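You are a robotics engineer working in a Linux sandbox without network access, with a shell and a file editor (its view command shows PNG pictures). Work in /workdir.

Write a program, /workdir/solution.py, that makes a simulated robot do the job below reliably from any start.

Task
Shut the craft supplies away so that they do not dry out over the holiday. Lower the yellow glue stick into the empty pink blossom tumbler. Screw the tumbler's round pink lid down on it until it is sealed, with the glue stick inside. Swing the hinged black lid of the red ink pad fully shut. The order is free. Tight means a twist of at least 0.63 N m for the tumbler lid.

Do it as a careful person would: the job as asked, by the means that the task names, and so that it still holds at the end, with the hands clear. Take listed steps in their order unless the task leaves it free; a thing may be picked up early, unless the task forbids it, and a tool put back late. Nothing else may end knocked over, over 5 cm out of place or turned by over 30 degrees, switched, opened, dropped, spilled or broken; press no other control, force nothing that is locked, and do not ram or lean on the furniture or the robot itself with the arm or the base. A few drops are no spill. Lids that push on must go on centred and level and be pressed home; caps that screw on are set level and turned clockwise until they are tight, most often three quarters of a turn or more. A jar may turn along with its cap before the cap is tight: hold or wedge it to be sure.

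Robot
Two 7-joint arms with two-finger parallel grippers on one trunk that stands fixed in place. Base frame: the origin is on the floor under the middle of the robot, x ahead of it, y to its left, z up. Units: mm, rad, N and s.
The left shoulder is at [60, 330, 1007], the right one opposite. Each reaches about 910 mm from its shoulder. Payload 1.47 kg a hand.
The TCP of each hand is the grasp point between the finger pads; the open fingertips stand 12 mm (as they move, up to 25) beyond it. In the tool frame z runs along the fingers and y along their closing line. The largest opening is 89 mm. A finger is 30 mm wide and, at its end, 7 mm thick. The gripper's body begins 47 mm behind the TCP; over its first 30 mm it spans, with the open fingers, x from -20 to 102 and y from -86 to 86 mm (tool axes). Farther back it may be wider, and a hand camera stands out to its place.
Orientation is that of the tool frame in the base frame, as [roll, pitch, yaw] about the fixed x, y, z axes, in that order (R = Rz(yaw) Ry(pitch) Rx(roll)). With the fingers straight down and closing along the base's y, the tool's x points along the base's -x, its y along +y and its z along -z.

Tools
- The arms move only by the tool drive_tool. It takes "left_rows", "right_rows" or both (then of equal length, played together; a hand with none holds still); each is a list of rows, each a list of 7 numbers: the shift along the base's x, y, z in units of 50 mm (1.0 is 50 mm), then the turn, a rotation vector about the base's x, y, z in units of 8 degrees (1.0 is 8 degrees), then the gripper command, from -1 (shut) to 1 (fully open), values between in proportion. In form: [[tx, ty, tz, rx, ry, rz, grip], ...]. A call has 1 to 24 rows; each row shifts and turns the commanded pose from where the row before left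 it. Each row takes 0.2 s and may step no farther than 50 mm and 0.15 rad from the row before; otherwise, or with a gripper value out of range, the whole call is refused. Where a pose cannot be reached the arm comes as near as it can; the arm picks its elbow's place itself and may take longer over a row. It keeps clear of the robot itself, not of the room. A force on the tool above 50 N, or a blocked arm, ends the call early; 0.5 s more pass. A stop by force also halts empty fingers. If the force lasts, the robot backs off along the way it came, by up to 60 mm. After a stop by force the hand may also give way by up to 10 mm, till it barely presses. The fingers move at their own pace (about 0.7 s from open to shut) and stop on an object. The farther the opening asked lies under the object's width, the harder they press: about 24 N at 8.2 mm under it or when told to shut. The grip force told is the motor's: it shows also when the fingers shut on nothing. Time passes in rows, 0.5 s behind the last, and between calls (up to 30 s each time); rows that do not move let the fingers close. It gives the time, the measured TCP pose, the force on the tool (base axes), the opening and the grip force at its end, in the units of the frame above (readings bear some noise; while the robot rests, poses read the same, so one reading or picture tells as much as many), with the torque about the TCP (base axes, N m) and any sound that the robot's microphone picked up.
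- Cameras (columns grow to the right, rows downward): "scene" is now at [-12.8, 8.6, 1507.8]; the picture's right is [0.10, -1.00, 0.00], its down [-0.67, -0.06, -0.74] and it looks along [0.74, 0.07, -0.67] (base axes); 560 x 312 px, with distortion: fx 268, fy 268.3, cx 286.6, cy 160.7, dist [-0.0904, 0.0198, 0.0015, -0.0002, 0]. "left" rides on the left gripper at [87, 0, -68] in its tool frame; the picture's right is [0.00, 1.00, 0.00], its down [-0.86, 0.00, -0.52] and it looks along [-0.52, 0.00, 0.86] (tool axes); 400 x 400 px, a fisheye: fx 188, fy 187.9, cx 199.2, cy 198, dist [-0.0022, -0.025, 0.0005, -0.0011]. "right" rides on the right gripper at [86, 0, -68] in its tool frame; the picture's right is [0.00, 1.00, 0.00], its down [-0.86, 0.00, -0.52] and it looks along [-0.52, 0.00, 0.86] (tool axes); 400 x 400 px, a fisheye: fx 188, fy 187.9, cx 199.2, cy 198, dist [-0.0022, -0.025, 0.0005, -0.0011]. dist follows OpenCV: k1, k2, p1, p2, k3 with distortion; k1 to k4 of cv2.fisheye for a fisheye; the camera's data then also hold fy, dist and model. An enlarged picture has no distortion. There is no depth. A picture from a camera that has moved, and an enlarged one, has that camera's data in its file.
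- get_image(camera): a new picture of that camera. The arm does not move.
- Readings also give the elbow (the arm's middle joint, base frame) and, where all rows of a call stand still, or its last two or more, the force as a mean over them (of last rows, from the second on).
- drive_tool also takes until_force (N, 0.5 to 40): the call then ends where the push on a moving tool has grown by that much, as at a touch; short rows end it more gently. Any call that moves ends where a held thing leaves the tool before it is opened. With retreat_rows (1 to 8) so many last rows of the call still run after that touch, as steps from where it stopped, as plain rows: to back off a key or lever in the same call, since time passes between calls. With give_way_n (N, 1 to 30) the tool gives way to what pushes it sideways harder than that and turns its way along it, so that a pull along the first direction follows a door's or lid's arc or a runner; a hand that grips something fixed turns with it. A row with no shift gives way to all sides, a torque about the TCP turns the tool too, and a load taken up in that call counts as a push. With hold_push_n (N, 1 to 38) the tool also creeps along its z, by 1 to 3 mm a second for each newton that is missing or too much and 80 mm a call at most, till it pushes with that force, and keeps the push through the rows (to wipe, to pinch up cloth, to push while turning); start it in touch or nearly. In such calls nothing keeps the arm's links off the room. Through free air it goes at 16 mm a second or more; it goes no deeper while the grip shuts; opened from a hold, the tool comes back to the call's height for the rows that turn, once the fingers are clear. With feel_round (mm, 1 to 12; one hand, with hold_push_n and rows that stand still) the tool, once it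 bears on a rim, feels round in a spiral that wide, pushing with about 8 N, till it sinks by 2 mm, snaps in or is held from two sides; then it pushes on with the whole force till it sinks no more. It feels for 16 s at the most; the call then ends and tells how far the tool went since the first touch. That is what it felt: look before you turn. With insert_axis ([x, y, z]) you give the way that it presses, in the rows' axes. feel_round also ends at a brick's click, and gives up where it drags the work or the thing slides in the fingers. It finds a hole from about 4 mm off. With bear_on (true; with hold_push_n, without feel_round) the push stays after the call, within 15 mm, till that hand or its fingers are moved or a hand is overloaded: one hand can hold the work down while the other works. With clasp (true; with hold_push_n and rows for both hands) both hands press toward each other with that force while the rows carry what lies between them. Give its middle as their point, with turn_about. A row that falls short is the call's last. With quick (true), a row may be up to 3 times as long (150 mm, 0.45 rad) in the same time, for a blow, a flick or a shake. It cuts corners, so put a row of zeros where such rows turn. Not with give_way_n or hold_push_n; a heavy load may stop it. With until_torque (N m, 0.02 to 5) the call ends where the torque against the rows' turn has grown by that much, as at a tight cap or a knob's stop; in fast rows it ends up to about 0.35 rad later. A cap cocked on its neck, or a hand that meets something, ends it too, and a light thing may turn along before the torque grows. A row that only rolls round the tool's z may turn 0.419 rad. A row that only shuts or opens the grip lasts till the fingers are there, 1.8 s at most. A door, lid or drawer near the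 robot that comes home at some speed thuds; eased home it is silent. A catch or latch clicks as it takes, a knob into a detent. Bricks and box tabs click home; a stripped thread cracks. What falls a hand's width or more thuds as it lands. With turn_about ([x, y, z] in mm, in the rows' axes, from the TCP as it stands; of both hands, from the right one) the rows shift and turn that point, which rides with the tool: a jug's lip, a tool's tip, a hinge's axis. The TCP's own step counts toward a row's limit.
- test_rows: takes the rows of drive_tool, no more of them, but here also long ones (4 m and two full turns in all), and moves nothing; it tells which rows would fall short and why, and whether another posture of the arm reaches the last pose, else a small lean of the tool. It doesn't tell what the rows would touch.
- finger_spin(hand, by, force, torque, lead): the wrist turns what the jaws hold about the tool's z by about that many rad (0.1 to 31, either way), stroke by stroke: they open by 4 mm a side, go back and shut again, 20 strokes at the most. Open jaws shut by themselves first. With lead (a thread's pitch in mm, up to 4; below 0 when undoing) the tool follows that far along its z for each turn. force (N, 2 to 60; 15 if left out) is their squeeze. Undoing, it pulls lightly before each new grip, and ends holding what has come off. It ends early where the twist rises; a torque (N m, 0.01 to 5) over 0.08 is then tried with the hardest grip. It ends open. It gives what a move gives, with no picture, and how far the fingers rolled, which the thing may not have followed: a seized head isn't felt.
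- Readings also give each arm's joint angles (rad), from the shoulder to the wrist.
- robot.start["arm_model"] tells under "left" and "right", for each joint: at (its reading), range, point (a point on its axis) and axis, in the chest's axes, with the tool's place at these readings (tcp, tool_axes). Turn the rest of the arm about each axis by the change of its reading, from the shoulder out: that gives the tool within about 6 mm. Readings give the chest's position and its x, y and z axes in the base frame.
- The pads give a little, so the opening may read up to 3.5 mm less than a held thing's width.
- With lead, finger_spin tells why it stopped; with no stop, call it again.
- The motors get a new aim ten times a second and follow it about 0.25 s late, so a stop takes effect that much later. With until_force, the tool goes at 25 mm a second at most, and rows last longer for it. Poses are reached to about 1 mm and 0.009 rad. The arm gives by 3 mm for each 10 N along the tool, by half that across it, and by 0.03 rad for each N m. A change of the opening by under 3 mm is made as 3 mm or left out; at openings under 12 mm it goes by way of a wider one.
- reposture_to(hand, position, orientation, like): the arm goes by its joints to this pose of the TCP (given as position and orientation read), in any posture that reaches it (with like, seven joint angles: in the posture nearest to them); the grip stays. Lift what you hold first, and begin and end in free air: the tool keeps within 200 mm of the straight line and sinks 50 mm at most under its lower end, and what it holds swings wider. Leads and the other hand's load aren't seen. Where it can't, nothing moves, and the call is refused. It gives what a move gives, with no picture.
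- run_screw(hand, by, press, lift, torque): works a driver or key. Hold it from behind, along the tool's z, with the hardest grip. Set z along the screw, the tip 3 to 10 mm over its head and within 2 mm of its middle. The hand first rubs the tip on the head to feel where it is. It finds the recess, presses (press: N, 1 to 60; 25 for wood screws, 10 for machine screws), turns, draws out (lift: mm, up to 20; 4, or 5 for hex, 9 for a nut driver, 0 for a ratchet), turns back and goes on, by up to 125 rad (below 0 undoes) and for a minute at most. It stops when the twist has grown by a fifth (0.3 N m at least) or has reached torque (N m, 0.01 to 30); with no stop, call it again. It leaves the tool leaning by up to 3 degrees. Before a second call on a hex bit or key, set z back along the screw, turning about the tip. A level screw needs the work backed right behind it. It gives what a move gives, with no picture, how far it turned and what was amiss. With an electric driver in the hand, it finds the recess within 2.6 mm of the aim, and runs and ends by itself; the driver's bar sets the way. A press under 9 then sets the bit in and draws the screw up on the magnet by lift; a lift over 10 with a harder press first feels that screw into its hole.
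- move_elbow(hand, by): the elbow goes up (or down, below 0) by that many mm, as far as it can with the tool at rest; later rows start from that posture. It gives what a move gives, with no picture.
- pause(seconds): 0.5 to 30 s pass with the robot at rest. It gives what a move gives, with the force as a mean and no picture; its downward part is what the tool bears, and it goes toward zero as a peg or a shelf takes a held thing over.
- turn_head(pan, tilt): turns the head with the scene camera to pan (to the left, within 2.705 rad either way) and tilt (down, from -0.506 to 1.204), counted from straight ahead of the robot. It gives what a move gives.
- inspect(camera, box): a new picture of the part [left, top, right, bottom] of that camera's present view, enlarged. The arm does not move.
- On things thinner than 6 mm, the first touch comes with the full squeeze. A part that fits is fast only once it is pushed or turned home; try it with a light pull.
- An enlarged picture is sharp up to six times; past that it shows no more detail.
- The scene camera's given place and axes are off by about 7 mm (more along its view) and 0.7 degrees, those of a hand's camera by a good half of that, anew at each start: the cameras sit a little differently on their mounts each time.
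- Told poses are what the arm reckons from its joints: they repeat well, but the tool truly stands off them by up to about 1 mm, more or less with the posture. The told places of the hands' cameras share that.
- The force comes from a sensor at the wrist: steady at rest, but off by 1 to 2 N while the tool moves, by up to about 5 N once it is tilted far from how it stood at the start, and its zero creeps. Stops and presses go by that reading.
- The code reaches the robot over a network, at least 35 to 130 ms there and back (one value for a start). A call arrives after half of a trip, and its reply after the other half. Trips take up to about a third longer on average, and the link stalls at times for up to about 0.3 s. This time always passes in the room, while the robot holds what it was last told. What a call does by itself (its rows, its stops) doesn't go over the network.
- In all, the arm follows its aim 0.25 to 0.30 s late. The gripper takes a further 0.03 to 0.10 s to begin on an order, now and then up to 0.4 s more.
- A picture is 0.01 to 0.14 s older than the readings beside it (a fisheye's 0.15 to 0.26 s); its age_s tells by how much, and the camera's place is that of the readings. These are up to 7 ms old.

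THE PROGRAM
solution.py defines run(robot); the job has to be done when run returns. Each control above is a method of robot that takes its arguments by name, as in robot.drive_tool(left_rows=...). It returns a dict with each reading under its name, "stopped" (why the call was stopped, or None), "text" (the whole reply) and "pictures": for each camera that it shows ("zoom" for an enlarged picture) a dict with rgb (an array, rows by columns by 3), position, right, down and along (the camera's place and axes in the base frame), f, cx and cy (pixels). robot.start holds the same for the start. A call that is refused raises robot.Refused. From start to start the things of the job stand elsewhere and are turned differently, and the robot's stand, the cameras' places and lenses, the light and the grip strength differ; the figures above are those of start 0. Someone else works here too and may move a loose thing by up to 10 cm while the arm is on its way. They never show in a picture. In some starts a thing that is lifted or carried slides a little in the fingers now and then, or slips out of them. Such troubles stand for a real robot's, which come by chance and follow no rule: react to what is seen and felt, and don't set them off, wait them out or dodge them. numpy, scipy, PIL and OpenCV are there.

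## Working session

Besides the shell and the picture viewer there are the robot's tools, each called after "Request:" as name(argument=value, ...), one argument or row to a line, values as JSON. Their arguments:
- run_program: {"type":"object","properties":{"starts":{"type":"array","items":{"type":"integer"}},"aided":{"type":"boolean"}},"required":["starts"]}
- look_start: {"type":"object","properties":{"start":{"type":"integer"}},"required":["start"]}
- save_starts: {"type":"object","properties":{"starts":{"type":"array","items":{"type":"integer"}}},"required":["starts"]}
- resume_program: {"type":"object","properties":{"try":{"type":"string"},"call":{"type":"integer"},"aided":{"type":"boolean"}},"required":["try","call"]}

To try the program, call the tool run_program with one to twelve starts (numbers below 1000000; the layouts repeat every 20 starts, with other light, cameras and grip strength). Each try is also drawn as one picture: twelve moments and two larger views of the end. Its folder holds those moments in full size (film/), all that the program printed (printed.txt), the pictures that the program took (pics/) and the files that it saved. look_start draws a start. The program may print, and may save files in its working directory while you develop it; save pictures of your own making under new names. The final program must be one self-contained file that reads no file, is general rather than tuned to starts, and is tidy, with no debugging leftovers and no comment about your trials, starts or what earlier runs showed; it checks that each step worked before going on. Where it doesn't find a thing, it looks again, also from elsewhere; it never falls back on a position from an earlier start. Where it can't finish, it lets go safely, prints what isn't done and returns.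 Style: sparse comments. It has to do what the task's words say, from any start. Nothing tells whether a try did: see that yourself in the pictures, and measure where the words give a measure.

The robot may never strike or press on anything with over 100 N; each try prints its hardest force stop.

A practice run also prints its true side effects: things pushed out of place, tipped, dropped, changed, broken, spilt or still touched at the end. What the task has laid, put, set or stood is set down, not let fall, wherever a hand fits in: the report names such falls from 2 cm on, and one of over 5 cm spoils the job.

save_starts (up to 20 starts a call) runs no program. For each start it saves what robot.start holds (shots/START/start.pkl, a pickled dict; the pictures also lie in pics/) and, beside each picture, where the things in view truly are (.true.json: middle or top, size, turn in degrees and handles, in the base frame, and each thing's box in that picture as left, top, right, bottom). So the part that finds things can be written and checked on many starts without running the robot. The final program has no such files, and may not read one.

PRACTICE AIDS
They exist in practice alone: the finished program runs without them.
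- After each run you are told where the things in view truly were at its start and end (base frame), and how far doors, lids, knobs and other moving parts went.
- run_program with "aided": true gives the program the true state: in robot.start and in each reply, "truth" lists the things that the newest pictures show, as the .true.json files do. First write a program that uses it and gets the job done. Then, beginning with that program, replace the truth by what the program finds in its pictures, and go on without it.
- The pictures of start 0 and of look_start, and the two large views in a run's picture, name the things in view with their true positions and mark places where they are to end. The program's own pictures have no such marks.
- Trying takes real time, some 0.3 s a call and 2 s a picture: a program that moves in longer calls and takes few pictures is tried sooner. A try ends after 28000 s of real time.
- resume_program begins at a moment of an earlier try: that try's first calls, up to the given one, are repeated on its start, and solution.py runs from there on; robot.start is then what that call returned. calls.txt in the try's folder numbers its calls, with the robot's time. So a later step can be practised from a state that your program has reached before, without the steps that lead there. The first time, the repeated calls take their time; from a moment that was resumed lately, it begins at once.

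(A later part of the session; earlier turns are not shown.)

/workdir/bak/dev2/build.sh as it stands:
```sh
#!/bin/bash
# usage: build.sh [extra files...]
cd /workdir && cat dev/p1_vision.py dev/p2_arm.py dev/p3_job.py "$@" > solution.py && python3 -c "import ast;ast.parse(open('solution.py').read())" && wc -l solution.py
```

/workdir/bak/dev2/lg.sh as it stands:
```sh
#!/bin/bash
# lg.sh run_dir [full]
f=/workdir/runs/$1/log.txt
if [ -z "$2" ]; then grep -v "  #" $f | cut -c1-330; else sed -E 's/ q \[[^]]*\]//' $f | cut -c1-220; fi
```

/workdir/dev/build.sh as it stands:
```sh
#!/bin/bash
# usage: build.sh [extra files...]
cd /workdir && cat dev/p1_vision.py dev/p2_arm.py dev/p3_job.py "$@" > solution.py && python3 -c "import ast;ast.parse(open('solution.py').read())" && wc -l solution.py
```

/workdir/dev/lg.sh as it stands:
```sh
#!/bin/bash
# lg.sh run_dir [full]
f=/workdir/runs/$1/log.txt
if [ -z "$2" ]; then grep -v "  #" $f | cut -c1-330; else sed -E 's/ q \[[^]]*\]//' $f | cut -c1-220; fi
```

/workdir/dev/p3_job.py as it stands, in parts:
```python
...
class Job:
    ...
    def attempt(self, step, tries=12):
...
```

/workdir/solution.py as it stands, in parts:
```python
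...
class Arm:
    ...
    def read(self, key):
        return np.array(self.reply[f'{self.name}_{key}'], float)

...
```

```bash
cd /workdir && for r in runs/03[4-9]* runs/04*; do f=$r/log.txt; [ -f $f ] || continue; g=$(grep "'hold_push_n': 12" $f | head -1 | sed -E 's/.* w ([0-9.]+) ([0-9.]+).*/\2/'); n=$(grep -c "'hold_push_n': 12" $f); l=$(grep -E "# ?[0-9]+ l driv 1 " $f | grep -E " w (69|70|71|72|73)" | tail -1 | sed -E 's/.* w ([0-9.]+) ([0-9.]+).*/\2/'); t=$(grep -E "tight " $f | awk '{print $3}' | cut -c1-4 | tr '\n' ' '); [ -n "$g" ] && echo "$(basename $r) gripR=$g gripL=$l steps=$n twist=$t"; done | sort -t= -k2 -n | head -70
```

```text
041_start1057 gripR=21.8 gripL=21.7 steps=9 twist=0.88 
043_start2168 gripR=22.0 gripL=21.4 steps=28 twist=0.88 
040_start304 gripR=22.4 gripL=23.3 steps=9 twist=0.86 
040_start303 gripR=24.0 gripL=24.5 steps=7 twist=0.87 
041_start1011 gripR=24.3 gripL=25.0 steps=14 twist=0.85 
041_start311 gripR=24.4 gripL=24.0 steps=12 twist=0.86 
038_start3 gripR=27.5 gripL=28.4 steps=8 twist=0.91 
039_start14 gripR=27.5 gripL=27.8 steps=7 twist=0.86 
041_start1014 gripR=27.5 gripL=27.7 steps=7 twist=0.86 
040_start300 gripR=27.6 gripL=27.7 steps=9 twist=0.94 
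039_start1 gripR=27.7 gripL=27.9 steps=8 twist=0.85 
039_start5 gripR=27.7 gripL=27.5 steps=10 twist=0.85 
040_start306 gripR=27.7 gripL=27.8 steps=8 twist=0.85 
040_start307 gripR=27.7 gripL=27.5 steps=9 twist=0.87 
040_start317 gripR=27.7 gripL=28.0 steps=8 twist=0.98 
041_start1110 gripR=27.7 gripL=27.6 steps=11 twist=0.87 
043_start2084 gripR=27.7 gripL=27.9 steps=8 twist=0.92 
041_start1035 gripR=27.8 gripL=27.4 steps=7 twist=0.86 
040_start302 gripR=27.9 gripL=27.8 steps=8 twist=0.88 
040_start314 gripR=27.9 gripL=27.8 steps=7 twist=0.87 
038_start18 gripR=28.0 gripL=27.1 steps=12 twist=0.87 
038_start5 gripR=28.0 gripL=27.9 steps=8 twist=0.87 
041_start1109 gripR=28.0 gripL=28.0 steps=7 twist=0.88 
040_start313 gripR=28.1 gripL=28.1 steps=8 twist=0.92 
041_start1121 gripR=28.1 gripL=27.9 steps=9 twist=0.86 
041_start1138 gripR=28.1 gripL=27.9 steps=11 twist=0.89 
039_start10 gripR=28.2 gripL=27.4 steps=16 twist=0.88 
039_start19 gripR=28.2 gripL=28.1 steps=6 twist=0.86 
040_start312 gripR=28.2 gripL=27.9 steps=12 twist=0.93 
039_start8 gripR=28.3 gripL=27.9 steps=7 twist=0.85 
041_start1036 gripR=28.3 gripL=27.8 steps=8 twist=0.84 
040_start318 gripR=28.4 gripL=27.2 steps=12 twist=0.92 
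038_start19 gripR=28.5 gripL=27.9 steps=14 twist=1.0 
```

```bash
cd /workdir && sed -n 25,60p runs/042_start2084/calls.txt | cut -c1-160; cat dev/m3.py | head -40
```

```text
25 47.0 s inspect
26 49.6 s drive_tool
27 49.6 s inspect
28 51.3 s drive_tool
29 51.4 s inspect
30 51.4 s inspect
31 52.4 s drive_tool
32 53.5 s drive_tool
33 54.3 s drive_tool
34 55.3 s drive_tool
35 59.2 s drive_tool
36 60.8 s drive_tool
37 61.9 s drive_tool
38 62.7 s drive_tool
39 63.7 s drive_tool
40 66.1 s drive_tool
41 68.9 s drive_tool
42 69.8 s drive_tool
43 71.2 s drive_tool
44 73.4 s drive_tool
45 74.5 s turn_head
46 74.5 s inspect
47 79.1 s drive_tool
48 79.9 s drive_tool
49 80.0 s get_image
50 82.2 s drive_tool
51 82.2 s inspect
52 85.0 s drive_tool
53 85.1 s get_image
54 88.0 s drive_tool
55 89.2 s turn_head
56 89.2 s inspect
57 93.0 s drive_tool
58 93.0 s get_image
59 95.2 s drive_tool
60 95.2 s inspect

def MAIN(robot):
    import sys
    job = Job(robot); rng = np.random.default_rng(int(robot.start['right_position'][2] * 10 + robot.start['left_position'][0] * 7))
    job.attempt(job.shut_pad)
    drops = [0]
    take0 = Job.take
    def take(self, name, grasp):
        take0(self, name, grasp); arm = grasp.arm
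        if sys._getframe(1).f_code.co_name != 'stow_stick' or drops[0] >= 2: return
        drops[0] += 1
        e = entry(arm, arm.load.sight, arm.load.pose, self.things['tumbler'].xy)
        up = at_height(arm.pose, e.p[2])
        rows = arm.rows(arm.pose, up, 48.0) + [arm.row()] + arm.rows(up, e, 48.0)
        k = int(rng.integers(1, min(len(rows), 6)))
        for r in rows[k:]: r[6] = 0.0
        LOG('DROP at row', k, 'of', len(rows))
        arm.opening = 44.0; arm.load = None
        arm.play(rows); arm.resync()
        raise Trouble('dropped on purpose')
    Job.take = take
    print(job.attempt(job.stow_stick, 10)); job.survey()
```

```bash
cd /workdir && cat > dev/m6.py <<'EOF'

def MAIN(robot):
    job = Job(robot)
    print(job.attempt(job.stow_stick) and job.attempt(job.seal), job.attempt(job.clear_hands))
EOF
dev/build.sh dev/trace.py dev/m6.py
```

```text
1134 solution.py
```

Request:
resume_program(
  try="042_start2084",
  call=44,
  aided=true,
)

```text
start 2084: the program crashed; ended at 74 s after 1 calls; force stops 0; side effects: none; picture: runs/044_start2084/film.png
truly, at the start (base frame, mm): glue stick middle [720.0, -30.0, 788.0], turned -90.0 degrees; tumbler top [740.0, -150.0, 744.0], turned -90.0 degrees; blossom tumbler middle [740.0, -150.0, 811.0], turned -90.0 degrees; ink pad lid middle [734.0, 100.0, 784.0], turned to 100.6 degrees (shut 0.0, open 180.0)
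truly, at the end (base frame, mm): glue stick middle [720.0, -30.0, 788.0], turned -90.0 degrees; tumbler top [629.0, -60.0, 744.0], turned -89.0 degrees; blossom tumbler middle [629.0, -60.0, 811.0], turned -89.0 degrees; ink pad lid middle [686.0, 98.0, 755.0], turned to -0.0 degrees (shut 0.0, open 180.0); tumbler lid middle [700.0, -300.0, 751.0], turned -90.0 degrees; brown gel pen tip middle [871.0, -396.0, 746.0], slid to -0.0 (shut 0.0, open 4.0); rose highlighter cap middle [891.0, -364.0, 746.0], turned -83.0 degrees; pale pink highlighter cap middle [894.0, -379.0, 745.0], turned -82.0 degrees; coral felt pen cap middle [895.0, -345.0, 746.0], turned -87.0 degrees
truly, parts that move: ink pad lid turns from 0 (shut) to 180 (open) degrees: 100.6 at the start, -0 to 100.6 on the way, -0 at the end; left desk drawer slides from 0 (shut) to 330 (open) mm: 0 at the start, 0 to 0 on the way, 0 at the end; brown gel pen tip slides from 0 (shut) to 4 (open) mm: -0 at the start, -0 to -0 on the way, -0 at the end
Traceback (most recent call last):
  File "solution.py", line 1127, in run
    globals().get('MAIN', _run)(tap)
    ~~~~~~~~~~~~~~~~~~~~~~~~~~~^^^^^
  File "solution.py", line 1134, in MAIN
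    print(job.attempt(job.stow_stick) and job.attempt(job.seal), job.attempt(job.clear_hands))
          ~~~~~~~~~~~^^^^^^^^^^^^^^^^
  File "solution.py", line 1061, in attempt
    step()
    ~~~~^^
  File "solution.py", line 930, in stow_stick
    self.survey()
    ~~~~~~~~~~~^^
  File "solution.py", line 1111, in g
    r = f(self, *a, **k); after(self, r, *a, **k); return r
  File "solution.py", line 611, in survey
    self.scene = self.scene_view()
                 ~~~~~~~~~~~~~~~^^
  File "solution.py", line 580, in scene_view
    pic = self.robot.start['pictures']['scene']
          ~~~~~~~~~~~~~~~~~~~~~~~~~~~~^^^^^^^^^
KeyError: 'scene'
```

```bash
cd /workdir && cat > dev/m6.py <<'EOF'

def MAIN(robot):
    robot.start['pictures'].update(robot.get_image(camera='scene')['pictures'])
    job = Job(robot)
    print(job.attempt(job.stow_stick) and job.attempt(job.seal), job.attempt(job.clear_hands))
EOF
dev/build.sh dev/trace.py dev/m6.py
```

```text
1135 solution.py
```

Request:
resume_program(
  try="042_start2084",
  call=44,
  aided=true,
)

```text
start 2084: the program ran to its end; ended at 301 s after 135 calls; force stops 0; side effects: none; picture: runs/045_start2084/film.png
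truly, at the start (base frame, mm): glue stick middle [720.0, -30.0, 788.0], turned -90.0 degrees; tumbler top [740.0, -150.0, 744.0], turned -90.0 degrees; blossom tumbler middle [740.0, -150.0, 811.0], turned -90.0 degrees; ink pad lid middle [734.0, 100.0, 784.0], turned to 100.6 degrees (shut 0.0, open 180.0)
truly, at the end (base frame, mm): glue stick middle [624.0, -62.0, 792.0], turned -93.0 degrees; tumbler top [628.0, -60.0, 744.0], turned -92.0 degrees; blossom tumbler middle [628.0, -60.0, 811.0], turned -92.0 degrees; ink pad lid middle [686.0, 98.0, 755.0], turned to -0.0 degrees (shut 0.0, open 180.0); tumbler lid middle [628.0, -60.0, 880.0], turned -83.0 degrees; brown gel pen tip middle [871.0, -396.0, 746.0], slid to -0.0 (shut 0.0, open 4.0); rose highlighter cap middle [891.0, -364.0, 746.0], turned -83.0 degrees; pale pink highlighter cap middle [894.0, -379.0, 745.0], turned -82.0 degrees; coral felt pen cap middle [895.0, -345.0, 746.0], turned -87.0 degrees
truly, parts that move: ink pad lid turns from 0 (shut) to 180 (open) degrees: 100.6 at the start, -0 to 100.6 on the way, -0 at the end; left desk drawer slides from 0 (shut) to 330 (open) mm: 0 at the start, 0 to 0 on the way, 0 at the end; turquoise gel pen button slides from 0 (shut) to 5 (open) mm: -0 at the start, -0 to -0 on the way, -0 at the end; brown gel pen tip slides from 0 (shut) to 4 (open) mm: -0 at the start, -0 to -0 on the way, -0 at the end; brown gel pen clip turns from 0 (shut) to 12 (open) degrees: -0 at the start, -0 to -0 on the way, -0 at the end
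stow_stick: the stick is not where it was seen
The lid took 339 degrees and 0.90 N m.
True True
```

```bash
cd /workdir && dev/lg.sh 045_start2084 | cut -c1-240
```

```text
  74.6 survey tumbler [636. -72.] s=0.88 err=[  7. -12.] | lying stick [844. -46.] s=0.35 yaw=-184 err=[124. -16.] | lid [ 708. -312.] s=0.90 err=[  8. -12.] | None skew [0. 0.] padlid -0.0 truelid [[700.0, -300.0, 751.0], 0] truestick [[72
  78.5    fit mouth score 1.00 agree 0.84 [628.4 -56.1]
  78.5 look right high tumbler [628.4 -56.1] s=0.88 err=[-0.6  3.9]
  86.6    fit mouth score 0.99 agree 0.73 [629.2 -60.6]
  86.6 mount right [-1.2  2.4  1.  -0.1 -0.  -0. ]
  86.6    fit mouth score 1.00 agree 0.78 [628.4 -62.1]
  86.6 look right close tumbler [628.4 -62.1] s=0.88 err=[-0.6 -2.1]
  88.2    fit mouth score 1.00 agree 0.76 [629.1 -61.8]
  88.2 look right close tumbler [629.1 -61.8] s=0.88 err=[ 0.1 -1.8]
  88.2 grasp tumbler right [629.1 -61.8 874. ] yaw 0.44 lean 0.00 open 89
  91.1 PRINT stow_stick: the stick is not where it was seen
  95.6 survey tumbler [632. -72.] s=0.87 err=[  3. -12.] | None | lid [ 708. -312.] s=0.90 err=[  8. -12.] | None skew [0. 0.] padlid -0.0 truelid [[700.0, -300.0, 751.0], 0] truestick [[720.0, -30.0, 788.0], 0]
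 100.2    fit mouth score 1.00 agree 0.83 [629.2 -61.3]
 100.2 look right high tumbler [629.2 -61.3] s=0.87 err=[ 0.2 -1.3]
 102.4    fit mouth score 0.99 agree 0.79 [628.6 -61.6]
 102.4 look right close tumbler [628.6 -61.6] s=0.87 err=[-0.4 -1.6]
 102.4 grasp tumbler right [628.6 -61.6 874. ] yaw 0.44 lean 0.00 open 89
 123.5    fit mouth score 1.00 agree 0.83 [628.4 -61.5]
 123.5 look right high tumbler [628.4 -61.5] s=0.87 err=[-0.6 -1.5]
 125.4    fit mouth score 1.00 agree 0.73 [628.5 -61.7]
 125.4 look right close tumbler [628.5 -61.7] s=0.87 err=[-0.5 -1.7]
 125.4 grasp tumbler right [628.5 -61.7 874. ] yaw 0.44 lean 0.00 open 89
 127.3 look right high stick [716. -32.] s=0.79 err=[-4. -2.]
 131.0 look right close stick [718. -32.] s=0.81 err=[-2. -2.]
 131.0 grasp stick right [715.1 -33.3 838.6] yaw 0.43 lean 0.25 open 56
 158.8 survey tumbler [632. -72.] s=0.87 err=[  3. -12.] | None | lid [ 708. -312.] s=0.90 err=[  8. -12.] | None skew [0. 0.] padlid -0.0 truelid [[700.0, -300.0, 751.0], 0] truestick [[626.0, -62.0, 792.0], 0]
 165.0    fit mouth score 0.99 agree 0.84 [629.4 -60.9]
 165.0 look right high tumbler [629.4 -60.9] s=0.87 err=[ 0.4 -0.9]
 168.1    fit mouth score 0.99 agree 0.82 [627.8 -62.1]
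 168.1 look right close tumbler [627.8 -62.1] s=0.87 err=[-1.2 -2.1]
 168.1 grasp tumbler right [627.8 -62.1 874. ] yaw 0.44 lean 0.00 open 89
 170.7    fit lid score 0.99 agree 0.89 [ 701.7 -300. ]
 170.7 look right high lid [ 701.7 -300. ] s=0.90 err=[ 1.7 -0. ]
 177.5    fit lid score 0.98 agree 0.92 [ 699.6 -300.6]
 177.5 look right close lid [ 699.6 -300.6] s=0.90 err=[-0.4 -0.6]
 177.5 grasp lid right [ 699.6 -300.6  756.7] yaw 0.05 lean 0.00 open 89
 223.3    fit cap score 0.89 agree 0.83 [627.6 -61.9]
 223.3 look right high capped tumbler [627.6 -61.9] s=0.87 err=[-0.4 -0.9]
 224.8    fit cap score 0.90 agree 0.83 [627.5 -61.5]
 224.8 look right close capped tumbler [627.5 -61.5] s=0.87 err=[-0.5 -0.5]
 224.8 grasp tumbler right [627.5 -61.5 887. ] yaw 0.44 lean 0.00 open 89
 285.8 tight 0.9 idle 0.01 turned 339.1631998853945
 288.0 PRINT The lid took 339 degrees and 0.90 N m.
 300.7 survey capped tumbler [636. -72.] s=0.76 err=[  8. -12.] | None | None | None skew [0. 0.] padlid -0.0 truelid [[628.0, -60.0, 880.0], 0] truestick [[624.0, -62.0, 792.0], 0]
 300.7 PRINT True True
 300.7 END cpu 8.6
```

```bash
cd /workdir && dev/build.sh && awk 'length>120{print FILENAME": "FNR": "length}' solution.py; python3 -m pyflakes solution.py 2>&1 | head; python3 - <<'EOF'
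import ast,re,collections
src=open('/workdir/solution.py').read(); t=ast.parse(src)
names=set()
for n in ast.walk(t):
    if isinstance(n,(ast.FunctionDef,ast.ClassDef)): names.add(n.name)
for n in t.body:
    if isinstance(n,ast.Assign):
        for x in ast.walk(n.targets[0]):
            if isinstance(x,ast.Name): names.add(x.id)
for n in sorted(names):
    if len(re.findall(r'\b'+n+r'\b',src))<2: print('unused',n)
EOF
md5sum solution.py; cp solution.py bak/final2.py; mkdir -p bak/dev6; cp dev/p*.py bak/dev6/
```

```text
1076 solution.py
python3.13: No module named pyflakes
unused run
ae3f6837f65f99b5edf5e6c38f269cf2  solution.py
```

Request:
run_program(
  starts=[2210,2231,2252,2273,2294,2315,2336,2357,2378,2399,2404,2425],
)

```text
start 2210: the program ran to its end; ended at 250 s after 136 calls; force stops 0; side effects: none; picture: runs/046_start2210/film.png
truly, at the start (base frame, mm): glue stick middle [620.0, 20.0, 788.0], turned -90.0 degrees; tumbler top [640.0, -100.0, 744.0], turned -90.0 degrees; blossom tumbler middle [640.0, -100.0, 811.0], turned -90.0 degrees; ink pad lid middle [634.0, 150.0, 784.0], turned to 100.6 degrees (shut 0.0, open 180.0); ink pad middle [584.0, 150.0, 747.0], turned -90.0 degrees
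truly, at the end (base frame, mm): glue stick middle [641.0, -99.0, 792.0], turned -122.0 degrees; tumbler top [641.0, -100.0, 744.0], turned -95.0 degrees; blossom tumbler middle [641.0, -100.0, 811.0], turned -95.0 degrees; ink pad lid middle [585.0, 150.0, 755.0], turned to -0.0 degrees (shut 0.0, open 180.0); tumbler lid middle [641.0, -100.0, 880.0], turned -84.0 degrees; brown gel pen tip middle [771.0, -346.0, 746.0], slid to -0.0 (shut 0.0, open 4.0); pale pink highlighter cap middle [794.0, -329.0, 745.0], turned -82.0 degrees; rose highlighter cap middle [791.0, -314.0, 746.0], turned -83.0 degrees; coral felt pen cap middle [795.0, -295.0, 746.0], turned -87.0 degrees; blue wave pen middle [828.0, -349.0, 745.0], turned -84.0 degrees; blossom notebook middle [834.0, -446.0, 747.0], turned -81.0 degrees; brown gel pen middle [830.0, -337.0, 745.0], turned -81.0 degrees; lilac puffy sticker middle [765.0, 208.0, 741.0], turned -90.0 degrees; raised right page middle [855.0, -577.0, 786.0], its own corners [[742.0, -533.0, 753.0], [764.0, -658.0, 802.0], [966.0, -627.0, 802.0], [948.0, -501.0, 753.0]], 96% lying open; rose puffy sticker middle [795.0, 232.0, 741.0], turned -90.0 degrees; pale pink highlighter middle [850.0, -322.0, 745.0], turned -82.0 degrees
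truly, parts that move: ink pad lid turns from 0 (shut) to 180 (open) degrees: 100.6 at the start, -0 to 100.6 on the way, -0 at the end; left desk drawer slides from 0 (shut) to 330 (open) mm: 0 at the start, 0 to 0 on the way, 0 at the end; brown gel pen tip slides from 0 (shut) to 4 (open) mm: -0 at the start, -0 to -0 on the way, -0 at the end; brown gel pen clip turns from 0 (shut) to 12 (open) degrees: -0 at the start, -0 to -0 on the way, -0 at the end
stow_stick: the tumbler is not where it was seen
The lid took 340 degrees and 0.91 N m.
All done.

start 2231: the program ran to its end; ended at 277 s after 156 calls; force stops 0; side effects: none; picture: runs/046_start2231/film.png
truly, at the start (base frame, mm): glue stick middle [770.0, 70.0, 788.0], turned -90.0 degrees; tumbler top [790.0, -50.0, 744.0], turned -90.0 degrees; blossom tumbler middle [790.0, -50.0, 811.0], turned -90.0 degrees; ink pad lid middle [784.0, 200.0, 784.0], turned to 100.6 degrees (shut 0.0, open 180.0)
truly, at the end (base frame, mm): glue stick middle [664.0, -82.0, 792.0], turned -139.0 degrees; tumbler top [674.0, -90.0, 744.0], turned -93.0 degrees; blossom tumbler middle [674.0, -90.0, 811.0], turned -93.0 degrees; ink pad lid middle [734.0, 199.0, 755.0], turned to -0.0 degrees (shut 0.0, open 180.0); tumbler lid middle [674.0, -90.0, 880.0], turned -80.0 degrees; ink pad middle [735.0, 199.0, 747.0], turned -90.0 degrees
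truly, parts that move: ink pad lid turns from 0 (shut) to 180 (open) degrees: 100.6 at the start, -0 to 100.6 on the way, -0 at the end; left desk drawer slides from 0 (shut) to 330 (open) mm: 0 at the start, 0 to 0 on the way, 0 at the end; brown gel pen tip slides from 0 (shut) to 4 (open) mm: -0 at the start, -0 to -0 on the way, -0 at the end; brown gel pen clip turns from 0 (shut) to 12 (open) degrees: -0 at the start, -0 to -0 on the way, -0 at the end
stow_stick: the stick is not where it was seen
The lid took 339 degrees and 0.87 N m.
All done.

start 2252: the program ran to its end; ended at 280 s after 151 calls; force stops 0; side effects: none; picture: runs/046_start2252/film.png
truly, at the start (base frame, mm): glue stick middle [720.0, 20.0, 788.0], turned -90.0 degrees; tumbler top [740.0, -100.0, 744.0], turned -90.0 degrees; blossom tumbler middle [740.0, -100.0, 811.0], turned -90.0 degrees; ink pad lid middle [734.0, 150.0, 784.0], turned to 100.6 degrees (shut 0.0, open 180.0)
truly, at the end (base frame, mm): glue stick middle [687.0, -99.0, 792.0], turned -93.0 degrees; tumbler top [673.0, -90.0, 744.0], turned -93.0 degrees; blossom tumbler middle [673.0, -90.0, 811.0], turned -93.0 degrees; ink pad lid middle [685.0, 149.0, 755.0], turned to -0.0 degrees (shut 0.0, open 180.0); tumbler lid middle [673.0, -90.0, 880.0], turned -80.0 degrees; brown gel pen tip middle [871.0, -346.0, 746.0], slid to -0.0 (shut 0.0, open 4.0); ink pad middle [686.0, 149.0, 747.0], turned -90.0 degrees; pale pink highlighter cap middle [894.0, -329.0, 745.0], turned -82.0 degrees; rose highlighter cap middle [891.0, -314.0, 746.0], turned -83.0 degrees; coral felt pen cap middle [895.0, -295.0, 746.0], turned -87.0 degrees
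truly, parts that move: ink pad lid turns from 0 (shut) to 180 (open) degrees: 100.6 at the start, -0 to 100.6 on the way, -0 at the end; left desk drawer slides from 0 (shut) to 330 (open) mm: 0 at the start, 0 to 0 on the way, 0 at the end; kitchen scale tare button slides from 0 (shut) to 2 (open) mm: -0 at the start, -0 to -0 on the way, -0 at the end; brown gel pen tip slides from 0 (shut) to 4 (open) mm: -0 at the start, -0 to -0 on the way, -0 at the end; brown gel pen clip turns from 0 (shut) to 12 (open) degrees: -0 at the start, -0 to -0 on the way, -0 at the end
The lid took 339 degrees and 0.86 N m.
All done.

start 2273: the program ran to its end; ended at 267 s after 146 calls; force stops 0; side effects: none; picture: runs/046_start2273/film.png
truly, at the start (base frame, mm): glue stick middle [720.0, 70.0, 788.0], turned -90.0 degrees; tumbler top [740.0, -50.0, 744.0], turned -90.0 degrees; blossom tumbler middle [740.0, -50.0, 811.0], turned -90.0 degrees; ink pad lid middle [734.0, 200.0, 784.0], turned to 100.6 degrees (shut 0.0, open 180.0)
truly, at the end (base frame, mm): glue stick middle [669.0, -68.0, 792.0], turned -113.0 degrees; tumbler top [659.0, -61.0, 744.0], turned -92.0 degrees; blossom tumbler middle [659.0, -61.0, 811.0], turned -92.0 degrees; ink pad lid middle [684.0, 200.0, 755.0], turned to -0.0 degrees (shut 0.0, open 180.0); tumbler lid middle [659.0, -61.0, 880.0], turned -77.0 degrees; ink pad middle [685.0, 200.0, 747.0], turned -90.0 degrees; brown gel pen tip middle [871.0, -296.0, 746.0], slid to -0.0 (shut 0.0, open 4.0); lilac puffy sticker middle [865.0, 258.0, 741.0], turned -90.0 degrees; pale pink highlighter cap middle [894.0, -279.0, 745.0], turned -82.0 degrees; rose highlighter cap middle [891.0, -264.0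, 746.0], turned -83.0 degrees
truly, parts that move: ink pad lid turns from 0 (shut) to 180 (open) degrees: 100.6 at the start, -0 to 100.6 on the way, -0 at the end; left desk drawer slides from 0 (shut) to 330 (open) mm: 0 at the start, 0 to 0 on the way, 0 at the end; kitchen scale tare button slides from 0 (shut) to 2 (open) mm: -0 at the start, -0 to -0 on the way, -0 at the end; brown gel pen tip slides from 0 (shut) to 4 (open) mm: -0 at the start, -0 to -0 on the way, -0 at the end; brown gel pen clip turns from 0 (shut) to 12 (open) degrees: -0 at the start, -0 to -0 on the way, -0 at the end
The lid took 339 degrees and 0.84 N m.
All done.

start 2294: the program ran to its end; ended at 237 s after 123 calls; force stops 0; side effects: none; picture: runs/046_start2294/film.png
truly, at the start (base frame, mm): glue stick middle [570.0, 120.0, 788.0], turned -90.0 degrees; blossom tumbler middle [590.0, 0.0, 811.0], turned -90.0 degrees; ink pad lid middle [584.0, 250.0, 784.0], turned to 100.6 degrees (shut 0.0, open 180.0); ink pad middle [534.0, 250.0, 747.0], turned -90.0 degrees
truly, at the end (base frame, mm): glue stick middle [590.0, 2.0, 792.0], turned -84.0 degrees; tumbler top [591.0, 1.0, 744.0], turned -90.0 degrees; blossom tumbler middle [591.0, 1.0, 811.0], turned -90.0 degrees; ink pad lid middle [534.0, 250.0, 755.0], turned to -0.0 degrees (shut 0.0, open 180.0); raised right page middle [805.0, -477.0, 786.0], its own corners [[693.0, -433.0, 753.0], [714.0, -558.0, 802.0], [916.0, -527.0, 802.0], [898.0, -401.0, 753.0]], 96% lying open; lilac puffy sticker middle [715.0, 308.0, 741.0], turned -90.0 degrees; rose puffy sticker middle [745.0, 332.0, 741.0], turned -90.0 degrees; sticker sheet middle [750.0, 320.0, 740.0], turned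 -90.0 degrees; blossom notebook middle [784.0, -346.0, 747.0], turned -81.0 degrees; ink pad middle [535.0, 250.0, 747.0], turned -90.0 degrees; pale puffy sticker middle [775.0, 308.0, 741.0], turned -90.0 degrees; brown felt pen cap middle [788.0, -677.0, 861.0], turned -12.0 degrees; red felt pen cap middle [777.0, -686.0, 861.0], turned 78.0 degrees; pale pink highlighter cap middle [744.0, -229.0, 745.0], turned -82.0 degrees; notebook cover middle [806.0, -493.0, 742.0], turned to 180.0 degrees (shut 0.0, open 180.0); rose highlighter cap middle [741.0, -214.0, 746.0], turned -83.0 degrees
truly, parts that move: ink pad lid turns from 0 (shut) to 180 (open) degrees: 100.6 at the start, -0 to 100.6 on the way, -0 at the end; notebook cover turns from 0 (shut) to 180 (open) degrees: 180 at the start, 180 to 180 on the way, 180 at the end; left desk drawer slides from 0 (shut) to 330 (open) mm: 0 at the start, 0 to 0 on the way, 0 at the end; brown gel pen tip slides from 0 (shut) to 4 (open) mm: -0 at the start, -0 to -0 on the way, -0 at the end; brown gel pen clip turns from 0 (shut) to 12 (open) degrees: -0 at the start, -0 to -0 on the way, -0 at the end
The lid took 339 degrees and 0.88 N m.
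All done.

start 2315: the program ran to its end; ended at 313 s after 167 calls; force stops 0; side effects: none; picture: runs/046_start2315/film.png
truly, at the start (base frame, mm): glue stick middle [720.0, 120.0, 788.0], turned -90.0 degrees; tumbler top [740.0, 0.0, 744.0], turned -90.0 degrees; blossom tumbler middle [740.0, 0.0, 811.0], turned -90.0 degrees; ink pad lid middle [734.0, 250.0, 784.0], turned to 100.6 degrees (shut 0.0, open 180.0)
truly, at the end (base frame, mm): glue stick middle [627.0, 3.0, 792.0], turned -109.0 degrees; tumbler top [630.0, 2.0, 744.0], turned -88.0 degrees; blossom tumbler middle [630.0, 2.0, 811.0], turned -88.0 degrees; ink pad lid middle [685.0, 250.0, 755.0], turned to -0.0 degrees (shut 0.0, open 180.0); ink pad middle [686.0, 250.0, 747.0], turned -90.0 degrees; lilac puffy sticker middle [865.0, 308.0, 741.0], turned -90.0 degrees; rose puffy sticker middle [895.0, 332.0, 741.0], turned -90.0 degrees; tumbler lid middle [630.0, 2.0, 880.0], turned -80.0 degrees; brown gel pen tip middle [871.0, -246.0, 746.0], slid to -0.0 (shut 0.0, open 4.0); sticker sheet middle [900.0, 320.0, 740.0], turned -90.0 degrees
truly, parts that move: ink pad lid turns from 0 (shut) to 180 (open) degrees: 100.6 at the start, -0 to 100.6 on the way, -0 at the end; left desk drawer slides from 0 (shut) to 330 (open) mm: 0 at the start, 0 to 0 on the way, 0 at the end; brown gel pen tip slides from 0 (shut) to 4 (open) mm: -0 at the start, -0 to -0 on the way, -0 at the end; brown gel pen clip turns from 0 (shut) to 12 (open) degrees: -0 at the start, -0 to -0 on the way, -0 at the end
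stow_stick: the hand does not bear the weight of the tumbler
The lid took 340 degrees and 0.91 N m.
All done.

start 2336: the program ran to its end; ended at 245 s after 133 calls; force stops 0; side effects: none; picture: runs/046_start2336/film.png
truly, at the start (base frame, mm): glue stick middle [620.0, 20.0, 788.0], turned -90.0 degrees; tumbler top [640.0, -100.0, 744.0], turned -90.0 degrees; blossom tumbler middle [640.0, -100.0, 811.0], turned -90.0 degrees; ink pad lid middle [634.0, 150.0, 784.0], turned to 100.6 degrees (shut 0.0, open 180.0); ink pad middle [584.0, 150.0, 747.0], turned -90.0 degrees
truly, at the end (base frame, mm): glue stick middle [646.0, -106.0, 792.0], turned -103.0 degrees; tumbler top [639.0, -99.0, 744.0], turned -94.0 degrees; blossom tumbler middle [639.0, -99.0, 811.0], turned -94.0 degrees; ink pad lid middle [585.0, 150.0, 755.0], turned to -0.0 degrees (shut 0.0, open 180.0); tumbler lid middle [639.0, -99.0, 880.0], turned -83.0 degrees; brown gel pen tip middle [771.0, -346.0, 746.0], slid to -0.0 (shut 0.0, open 4.0); pale pink highlighter cap middle [794.0, -329.0, 745.0], turned -82.0 degrees; rose highlighter cap middle [791.0, -314.0, 746.0], turned -83.0 degrees; coral felt pen cap middle [795.0, -295.0, 746.0], turned -87.0 degrees; blue wave pen middle [828.0, -349.0, 745.0], turned -84.0 degrees; blossom notebook middle [834.0, -446.0, 747.0], turned -81.0 degrees; brown gel pen middle [830.0, -337.0, 745.0], turned -81.0 degrees; raised right page middle [855.0, -577.0, 786.0], its own corners [[742.0, -533.0, 753.0], [764.0, -658.0, 802.0], [966.0, -627.0, 802.0], [948.0, -501.0, 753.0]], 96% lying open; lilac puffy sticker middle [765.0, 208.0, 741.0], turned -90.0 degrees; rose puffy sticker middle [795.0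, 232.0, 741.0], turned -90.0 degrees; ink pad middle [586.0, 150.0, 747.0], turned -90.0 degrees
truly, parts that move: ink pad lid turns from 0 (shut) to 180 (open) degrees: 100.6 at the start, -0 to 100.6 on the way, -0 at the end; left desk drawer slides from 0 (shut) to 330 (open) mm: 0 at the start, 0 to 0 on the way, 0 at the end; brown gel pen tip slides from 0 (shut) to 4 (open) mm: -0 at the start, -0 to -0 on the way, -0 at the end; brown gel pen clip turns from 0 (shut) to 12 (open) degrees: -0 at the start, -0 to -0 on the way, -0 at the end
The lid took 340 degrees and 0.85 N m.
All done.

start 2357: the program ran to its end; ended at 268 s after 151 calls; force stops 0; side effects: none; picture: runs/046_start2357/film.png
truly, at the start (base frame, mm): glue stick middle [670.0, 120.0, 788.0], turned -90.0 degrees; tumbler top [690.0, 0.0, 744.0], turned -90.0 degrees; blossom tumbler middle [690.0, 0.0, 811.0], turned -90.0 degrees; ink pad lid middle [684.0, 250.0, 784.0], turned to 100.6 degrees (shut 0.0, open 180.0)
truly, at the end (base frame, mm): glue stick middle [633.0, -15.0, 792.0], turned -118.0 degrees; tumbler top [629.0, -13.0, 744.0], turned -90.0 degrees; blossom tumbler middle [629.0, -13.0, 811.0], turned -90.0 degrees; ink pad lid middle [635.0, 250.0, 755.0], turned to -0.0 degrees (shut 0.0, open 180.0); ink pad middle [635.0, 250.0, 747.0], turned -90.0 degrees; lilac puffy sticker middle [815.0, 308.0, 741.0], turned -90.0 degrees; rose puffy sticker middle [845.0, 332.0, 741.0], turned -90.0 degrees; raised right page middle [905.0, -477.0, 786.0], its own corners [[793.0, -433.0, 753.0], [814.0, -558.0, 802.0], [1016.0, -527.0, 802.0], [998.0, -401.0, 753.0]], 96% lying open; brown gel pen tip middle [821.0, -246.0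, 746.0], slid to -0.0 (shut 0.0, open 4.0); sticker sheet middle [850.0, 320.0, 740.0], turned -90.0 degrees; blossom notebook middle [884.0, -346.0, 747.0], turned -81.0 degrees; tumbler lid middle [629.0, -13.0, 880.0], turned -78.0 degrees; pale pink highlighter cap middle [844.0, -229.0, 745.0], turned -82.0 degrees; pale puffy sticker middle [875.0, 308.0, 741.0], turned -90.0 degrees; rose highlighter cap middle [841.0, -214.0, 746.0], turned -83.0 degrees; red felt pen cap middle [877.0, -686.0, 861.0], turned 78.0 degrees
truly, parts that move: ink pad lid turns from 0 (shut) to 180 (open) degrees: 100.6 at the start, -0 to 100.6 on the way, -0 at the end; left desk drawer slides from 0 (shut) to 330 (open) mm: 0 at the start, 0 to 0 on the way, 0 at the end; brown gel pen tip slides from 0 (shut) to 4 (open) mm: -0 at the start, -0 to -0 on the way, -0 at the end; brown gel pen clip turns from 0 (shut) to 12 (open) degrees: -0 at the start, -0 to -0 on the way, -0 at the end
The lid took 338 degrees and 0.86 N m.
All done.

start 2378: the program ran to its end; ended at 263 s after 148 calls; force stops 0; side effects: none; picture: runs/046_start2378/film.png
truly, at the start (base frame, mm): glue stick middle [570.0, -30.0, 788.0], turned -90.0 degrees; tumbler top [590.0, -150.0, 744.0], turned -90.0 degrees; blossom tumbler middle [590.0, -150.0, 811.0], turned -90.0 degrees; ink pad lid middle [584.0, 100.0, 784.0], turned to 100.6 degrees (shut 0.0, open 180.0); ink pad middle [534.0, 100.0, 747.0], turned -90.0 degrees
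truly, at the end (base frame, mm): glue stick middle [662.0, -204.0, 792.0], turned -117.0 degrees; tumbler top [660.0, -208.0, 744.0], turned -100.0 degrees; blossom tumbler middle [660.0, -208.0, 811.0], turned -100.0 degrees; ink pad lid middle [535.0, 99.0, 755.0], turned to -0.0 degrees (shut 0.0, open 180.0); tumbler lid middle [660.0, -208.0, 880.0], turned -92.0 degrees; brown gel pen tip middle [721.0, -396.0, 746.0], slid to -0.0 (shut 0.0, open 4.0); pale pink highlighter cap middle [744.0, -379.0, 745.0], turned -82.0 degrees; rose highlighter cap middle [741.0, -364.0, 746.0], turned -83.0 degrees; coral felt pen cap middle [745.0, -345.0, 746.0], turned -87.0 degrees; blue wave pen middle [778.0, -399.0, 745.0], turned -84.0 degrees; brown gel pen middle [780.0, -387.0, 745.0], turned -81.0 degrees; kitchen scale tare button middle [894.0, 430.0, 819.0], slid to -0.0 (shut 0.0, open 2.0); blossom notebook middle [784.0, -496.0, 747.0], turned -81.0 degrees; rose highlighter middle [797.0, -357.0, 745.0], turned -83.0 degrees; pale pink highlighter middle [800.0, -371.0, 745.0], turned -82.0 degrees; brown gel pen clip middle [816.0, -385.0, 748.0], turned to -0.0 degrees (shut 0.0, open 12.0)
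truly, parts that move: ink pad lid turns from 0 (shut) to 180 (open) degrees: 100.6 at the start, -0 to 100.6 on the way, -0 at the end; kitchen scale tare button slides from 0 (shut) to 2 (open) mm: -0 at the start, -0 to -0 on the way, -0 at the end; blue wave pen clip turns from 0 (shut) to 12 (open) degrees: -0 at the start, -0 to -0 on the way, -0 at the end; left desk drawer slides from 0 (shut) to 330 (open) mm: 0 at the start, 0 to 0 on the way, 0 at the end; brown gel pen tip slides from 0 (shut) to 4 (open) mm: -0 at the start, -0 to -0 on the way, -0 at the end; brown gel pen clip turns from 0 (shut) to 12 (open) degrees: -0 at the start, -0 to -0 on the way, -0 at the end
stow_stick: the tumbler is not where it was seen
The lid took 340 degrees and 0.87 N m.
All done.

start 2399: the program ran to its end; ended at 255 s after 149 calls; force stops 0; side effects: none; picture: runs/046_start2399/film.png
truly, at the start (base frame, mm): glue stick middle [620.0, 120.0, 788.0], turned -90.0 degrees; blossom tumbler middle [640.0, 0.0, 811.0], turned -90.0 degrees; ink pad lid middle [634.0, 250.0, 784.0], turned to 100.6 degrees (shut 0.0, open 180.0); tumbler lid middle [600.0, -150.0, 751.0], turned -90.0 degrees
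truly, at the end (base frame, mm): glue stick middle [641.0, -2.0, 792.0], turned -105.0 degrees; tumbler top [640.0, -1.0, 744.0], turned -115.0 degrees; blossom tumbler middle [640.0, -1.0, 811.0], turned -115.0 degrees; ink pad lid middle [585.0, 250.0, 755.0], turned to -0.0 degrees (shut 0.0, open 180.0); ink pad middle [586.0, 250.0, 747.0], turned -90.0 degrees; lilac puffy sticker middle [765.0, 308.0, 741.0], turned -90.0 degrees; raised right page middle [855.0, -477.0, 786.0], its own corners [[743.0, -433.0, 753.0], [764.0, -558.0, 802.0], [966.0, -527.0, 802.0], [948.0, -401.0, 753.0]], 96% lying open; rose puffy sticker middle [795.0, 332.0, 741.0], turned -90.0 degrees; sticker sheet middle [800.0, 320.0, 740.0], turned -90.0 degrees; brown gel pen tip middle [771.0, -246.0, 746.0], slid to -0.0 (shut 0.0, open 4.0); blossom notebook middle [834.0, -346.0, 747.0], turned -81.0 degrees; pale puffy sticker middle [825.0, 308.0, 741.0], turned -90.0 degrees; pale pink highlighter cap middle [794.0, -229.0, 745.0], turned -82.0 degrees; brown felt pen cap middle [838.0, -678.0, 861.0], turned -12.0 degrees; red felt pen cap middle [827.0, -686.0, 861.0], turned 78.0 degrees; rose highlighter cap middle [791.0, -214.0, 746.0], turned -83.0 degrees
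truly, parts that move: ink pad lid turns from 0 (shut) to 180 (open) degrees: 100.6 at the start, -0 to 100.6 on the way, -0 at the end; notebook cover turns from 0 (shut) to 180 (open) degrees: 180 at the start, 180 to 180 on the way, 180 at the end; left desk drawer slides from 0 (shut) to 330 (open) mm: 0 at the start, 0 to 0 on the way, 0 at the end; brown gel pen tip slides from 0 (shut) to 4 (open) mm: -0 at the start, -0 to -0 on the way, -0 at the end; brown gel pen clip turns from 0 (shut) to 12 (open) degrees: -0 at the start, -0 to -0 on the way, -0 at the end
The lid took 338 degrees and 0.89 N m.
All done.

start 2404: the program ran to its end; ended at 235 s after 139 calls; force stops 0; side effects: none; picture: runs/046_start2404/film.png
truly, at the start (base frame, mm): glue stick middle [720.0, -30.0, 788.0], turned -90.0 degrees; tumbler top [740.0, -150.0, 744.0], turned -90.0 degrees; blossom tumbler middle [740.0, -150.0, 811.0], turned -90.0 degrees; ink pad lid middle [734.0, 100.0, 784.0], turned to 100.6 degrees (shut 0.0, open 180.0)
truly, at the end (base frame, mm): glue stick middle [660.0, -95.0, 792.0], turned -107.0 degrees; tumbler top [661.0, -95.0, 744.0], turned -93.0 degrees; blossom tumbler middle [661.0, -95.0, 811.0], turned -93.0 degrees; ink pad lid middle [685.0, 100.0, 755.0], turned to 0.0 degrees (shut 0.0, open 180.0); tumbler lid middle [661.0, -95.0, 880.0], turned -79.0 degrees; brown gel pen tip middle [871.0, -396.0, 746.0], slid to -0.0 (shut 0.0, open 4.0); rose highlighter cap middle [891.0, -364.0, 746.0], turned -83.0 degrees; pale pink highlighter cap middle [894.0, -379.0, 745.0], turned -82.0 degrees; coral felt pen cap middle [895.0, -345.0, 746.0], turned -87.0 degrees
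truly, parts that move: ink pad lid turns from 0 (shut) to 180 (open) degrees: 100.6 at the start, -0 to 100.6 on the way, 0 at the end; left desk drawer slides from 0 (shut) to 330 (open) mm: 0 at the start, 0 to 0 on the way, 0 at the end; kitchen scale tare button slides from 0 (shut) to 2 (open) mm: -0 at the start, -0 to -0 on the way, -0 at the end; brown gel pen tip slides from 0 (shut) to 4 (open) mm: -0 at the start, -0 to -0 on the way, -0 at the end; brown gel pen clip turns from 0 (shut) to 12 (open) degrees: -0 at the start, -0 to -0 on the way, -0 at the end
stow_stick: the views of the tumbler disagree
The lid took 339 degrees and 0.87 N m.
All done.

start 2425: the program ran to its end; ended at 223 s after 127 calls; force stops 0; side effects: none; picture: runs/046_start2425/film.png
truly, at the start (base frame, mm): glue stick middle [620.0, 20.0, 788.0], turned -90.0 degrees; tumbler top [640.0, -100.0, 744.0], turned -90.0 degrees; blossom tumbler middle [640.0, -100.0, 811.0], turned -90.0 degrees; ink pad lid middle [634.0, 150.0, 784.0], turned to 100.6 degrees (shut 0.0, open 180.0); ink pad middle [584.0, 150.0, 747.0], turned -90.0 degrees; tumbler lid middle [600.0, -250.0, 751.0], turned -90.0 degrees
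truly, at the end (base frame, mm): glue stick middle [638.0, -98.0, 792.0], turned -121.0 degrees; tumbler top [639.0, -98.0, 744.0], turned -95.0 degrees; blossom tumbler middle [639.0, -98.0, 811.0], turned -95.0 degrees; ink pad lid middle [584.0, 149.0, 755.0], turned to -0.0 degrees (shut 0.0, open 180.0); tumbler lid middle [639.0, -98.0, 880.0], turned -84.0 degrees; brown gel pen tip middle [771.0, -346.0, 746.0], slid to -0.0 (shut 0.0, open 4.0); pale pink highlighter cap middle [794.0, -329.0, 745.0], turned -82.0 degrees; rose highlighter cap middle [791.0, -314.0, 746.0], turned -83.0 degrees; coral felt pen cap middle [795.0, -295.0, 746.0], turned -87.0 degrees; blue wave pen middle [828.0, -349.0, 745.0], turned -84.0 degrees; blossom notebook middle [834.0, -446.0, 747.0], turned -81.0 degrees; brown gel pen middle [830.0, -337.0, 745.0], turned -81.0 degrees; raised right page middle [855.0, -577.0, 786.0], its own corners [[742.0, -533.0, 753.0], [764.0, -658.0, 802.0], [966.0, -627.0, 802.0], [948.0, -501.0, 753.0]], 96% lying open; lilac puffy sticker middle [765.0, 208.0, 741.0], turned -90.0 degrees; rose puffy sticker middle [795.0, 232.0, 741.0], turned -90.0 degrees; pale pink highlighter middle [850.0, -322.0, 745.0], turned -82.0 degrees
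truly, parts that move: ink pad lid turns from 0 (shut) to 180 (open) degrees: 100.6 at the start, -0 to 100.6 on the way, -0 at the end; left desk drawer slides from 0 (shut) to 330 (open) mm: 0 at the start, 0 to 0 on the way, 0 at the end; brown gel pen tip slides from 0 (shut) to 4 (open) mm: -0 at the start, -0 to -0 on the way, -0 at the end; brown gel pen clip turns from 0 (shut) to 12 (open) degrees: -0 at the start, -0 to -0 on the way, -0 at the end
The lid took 340 degrees and 0.88 N m.
All done.
```

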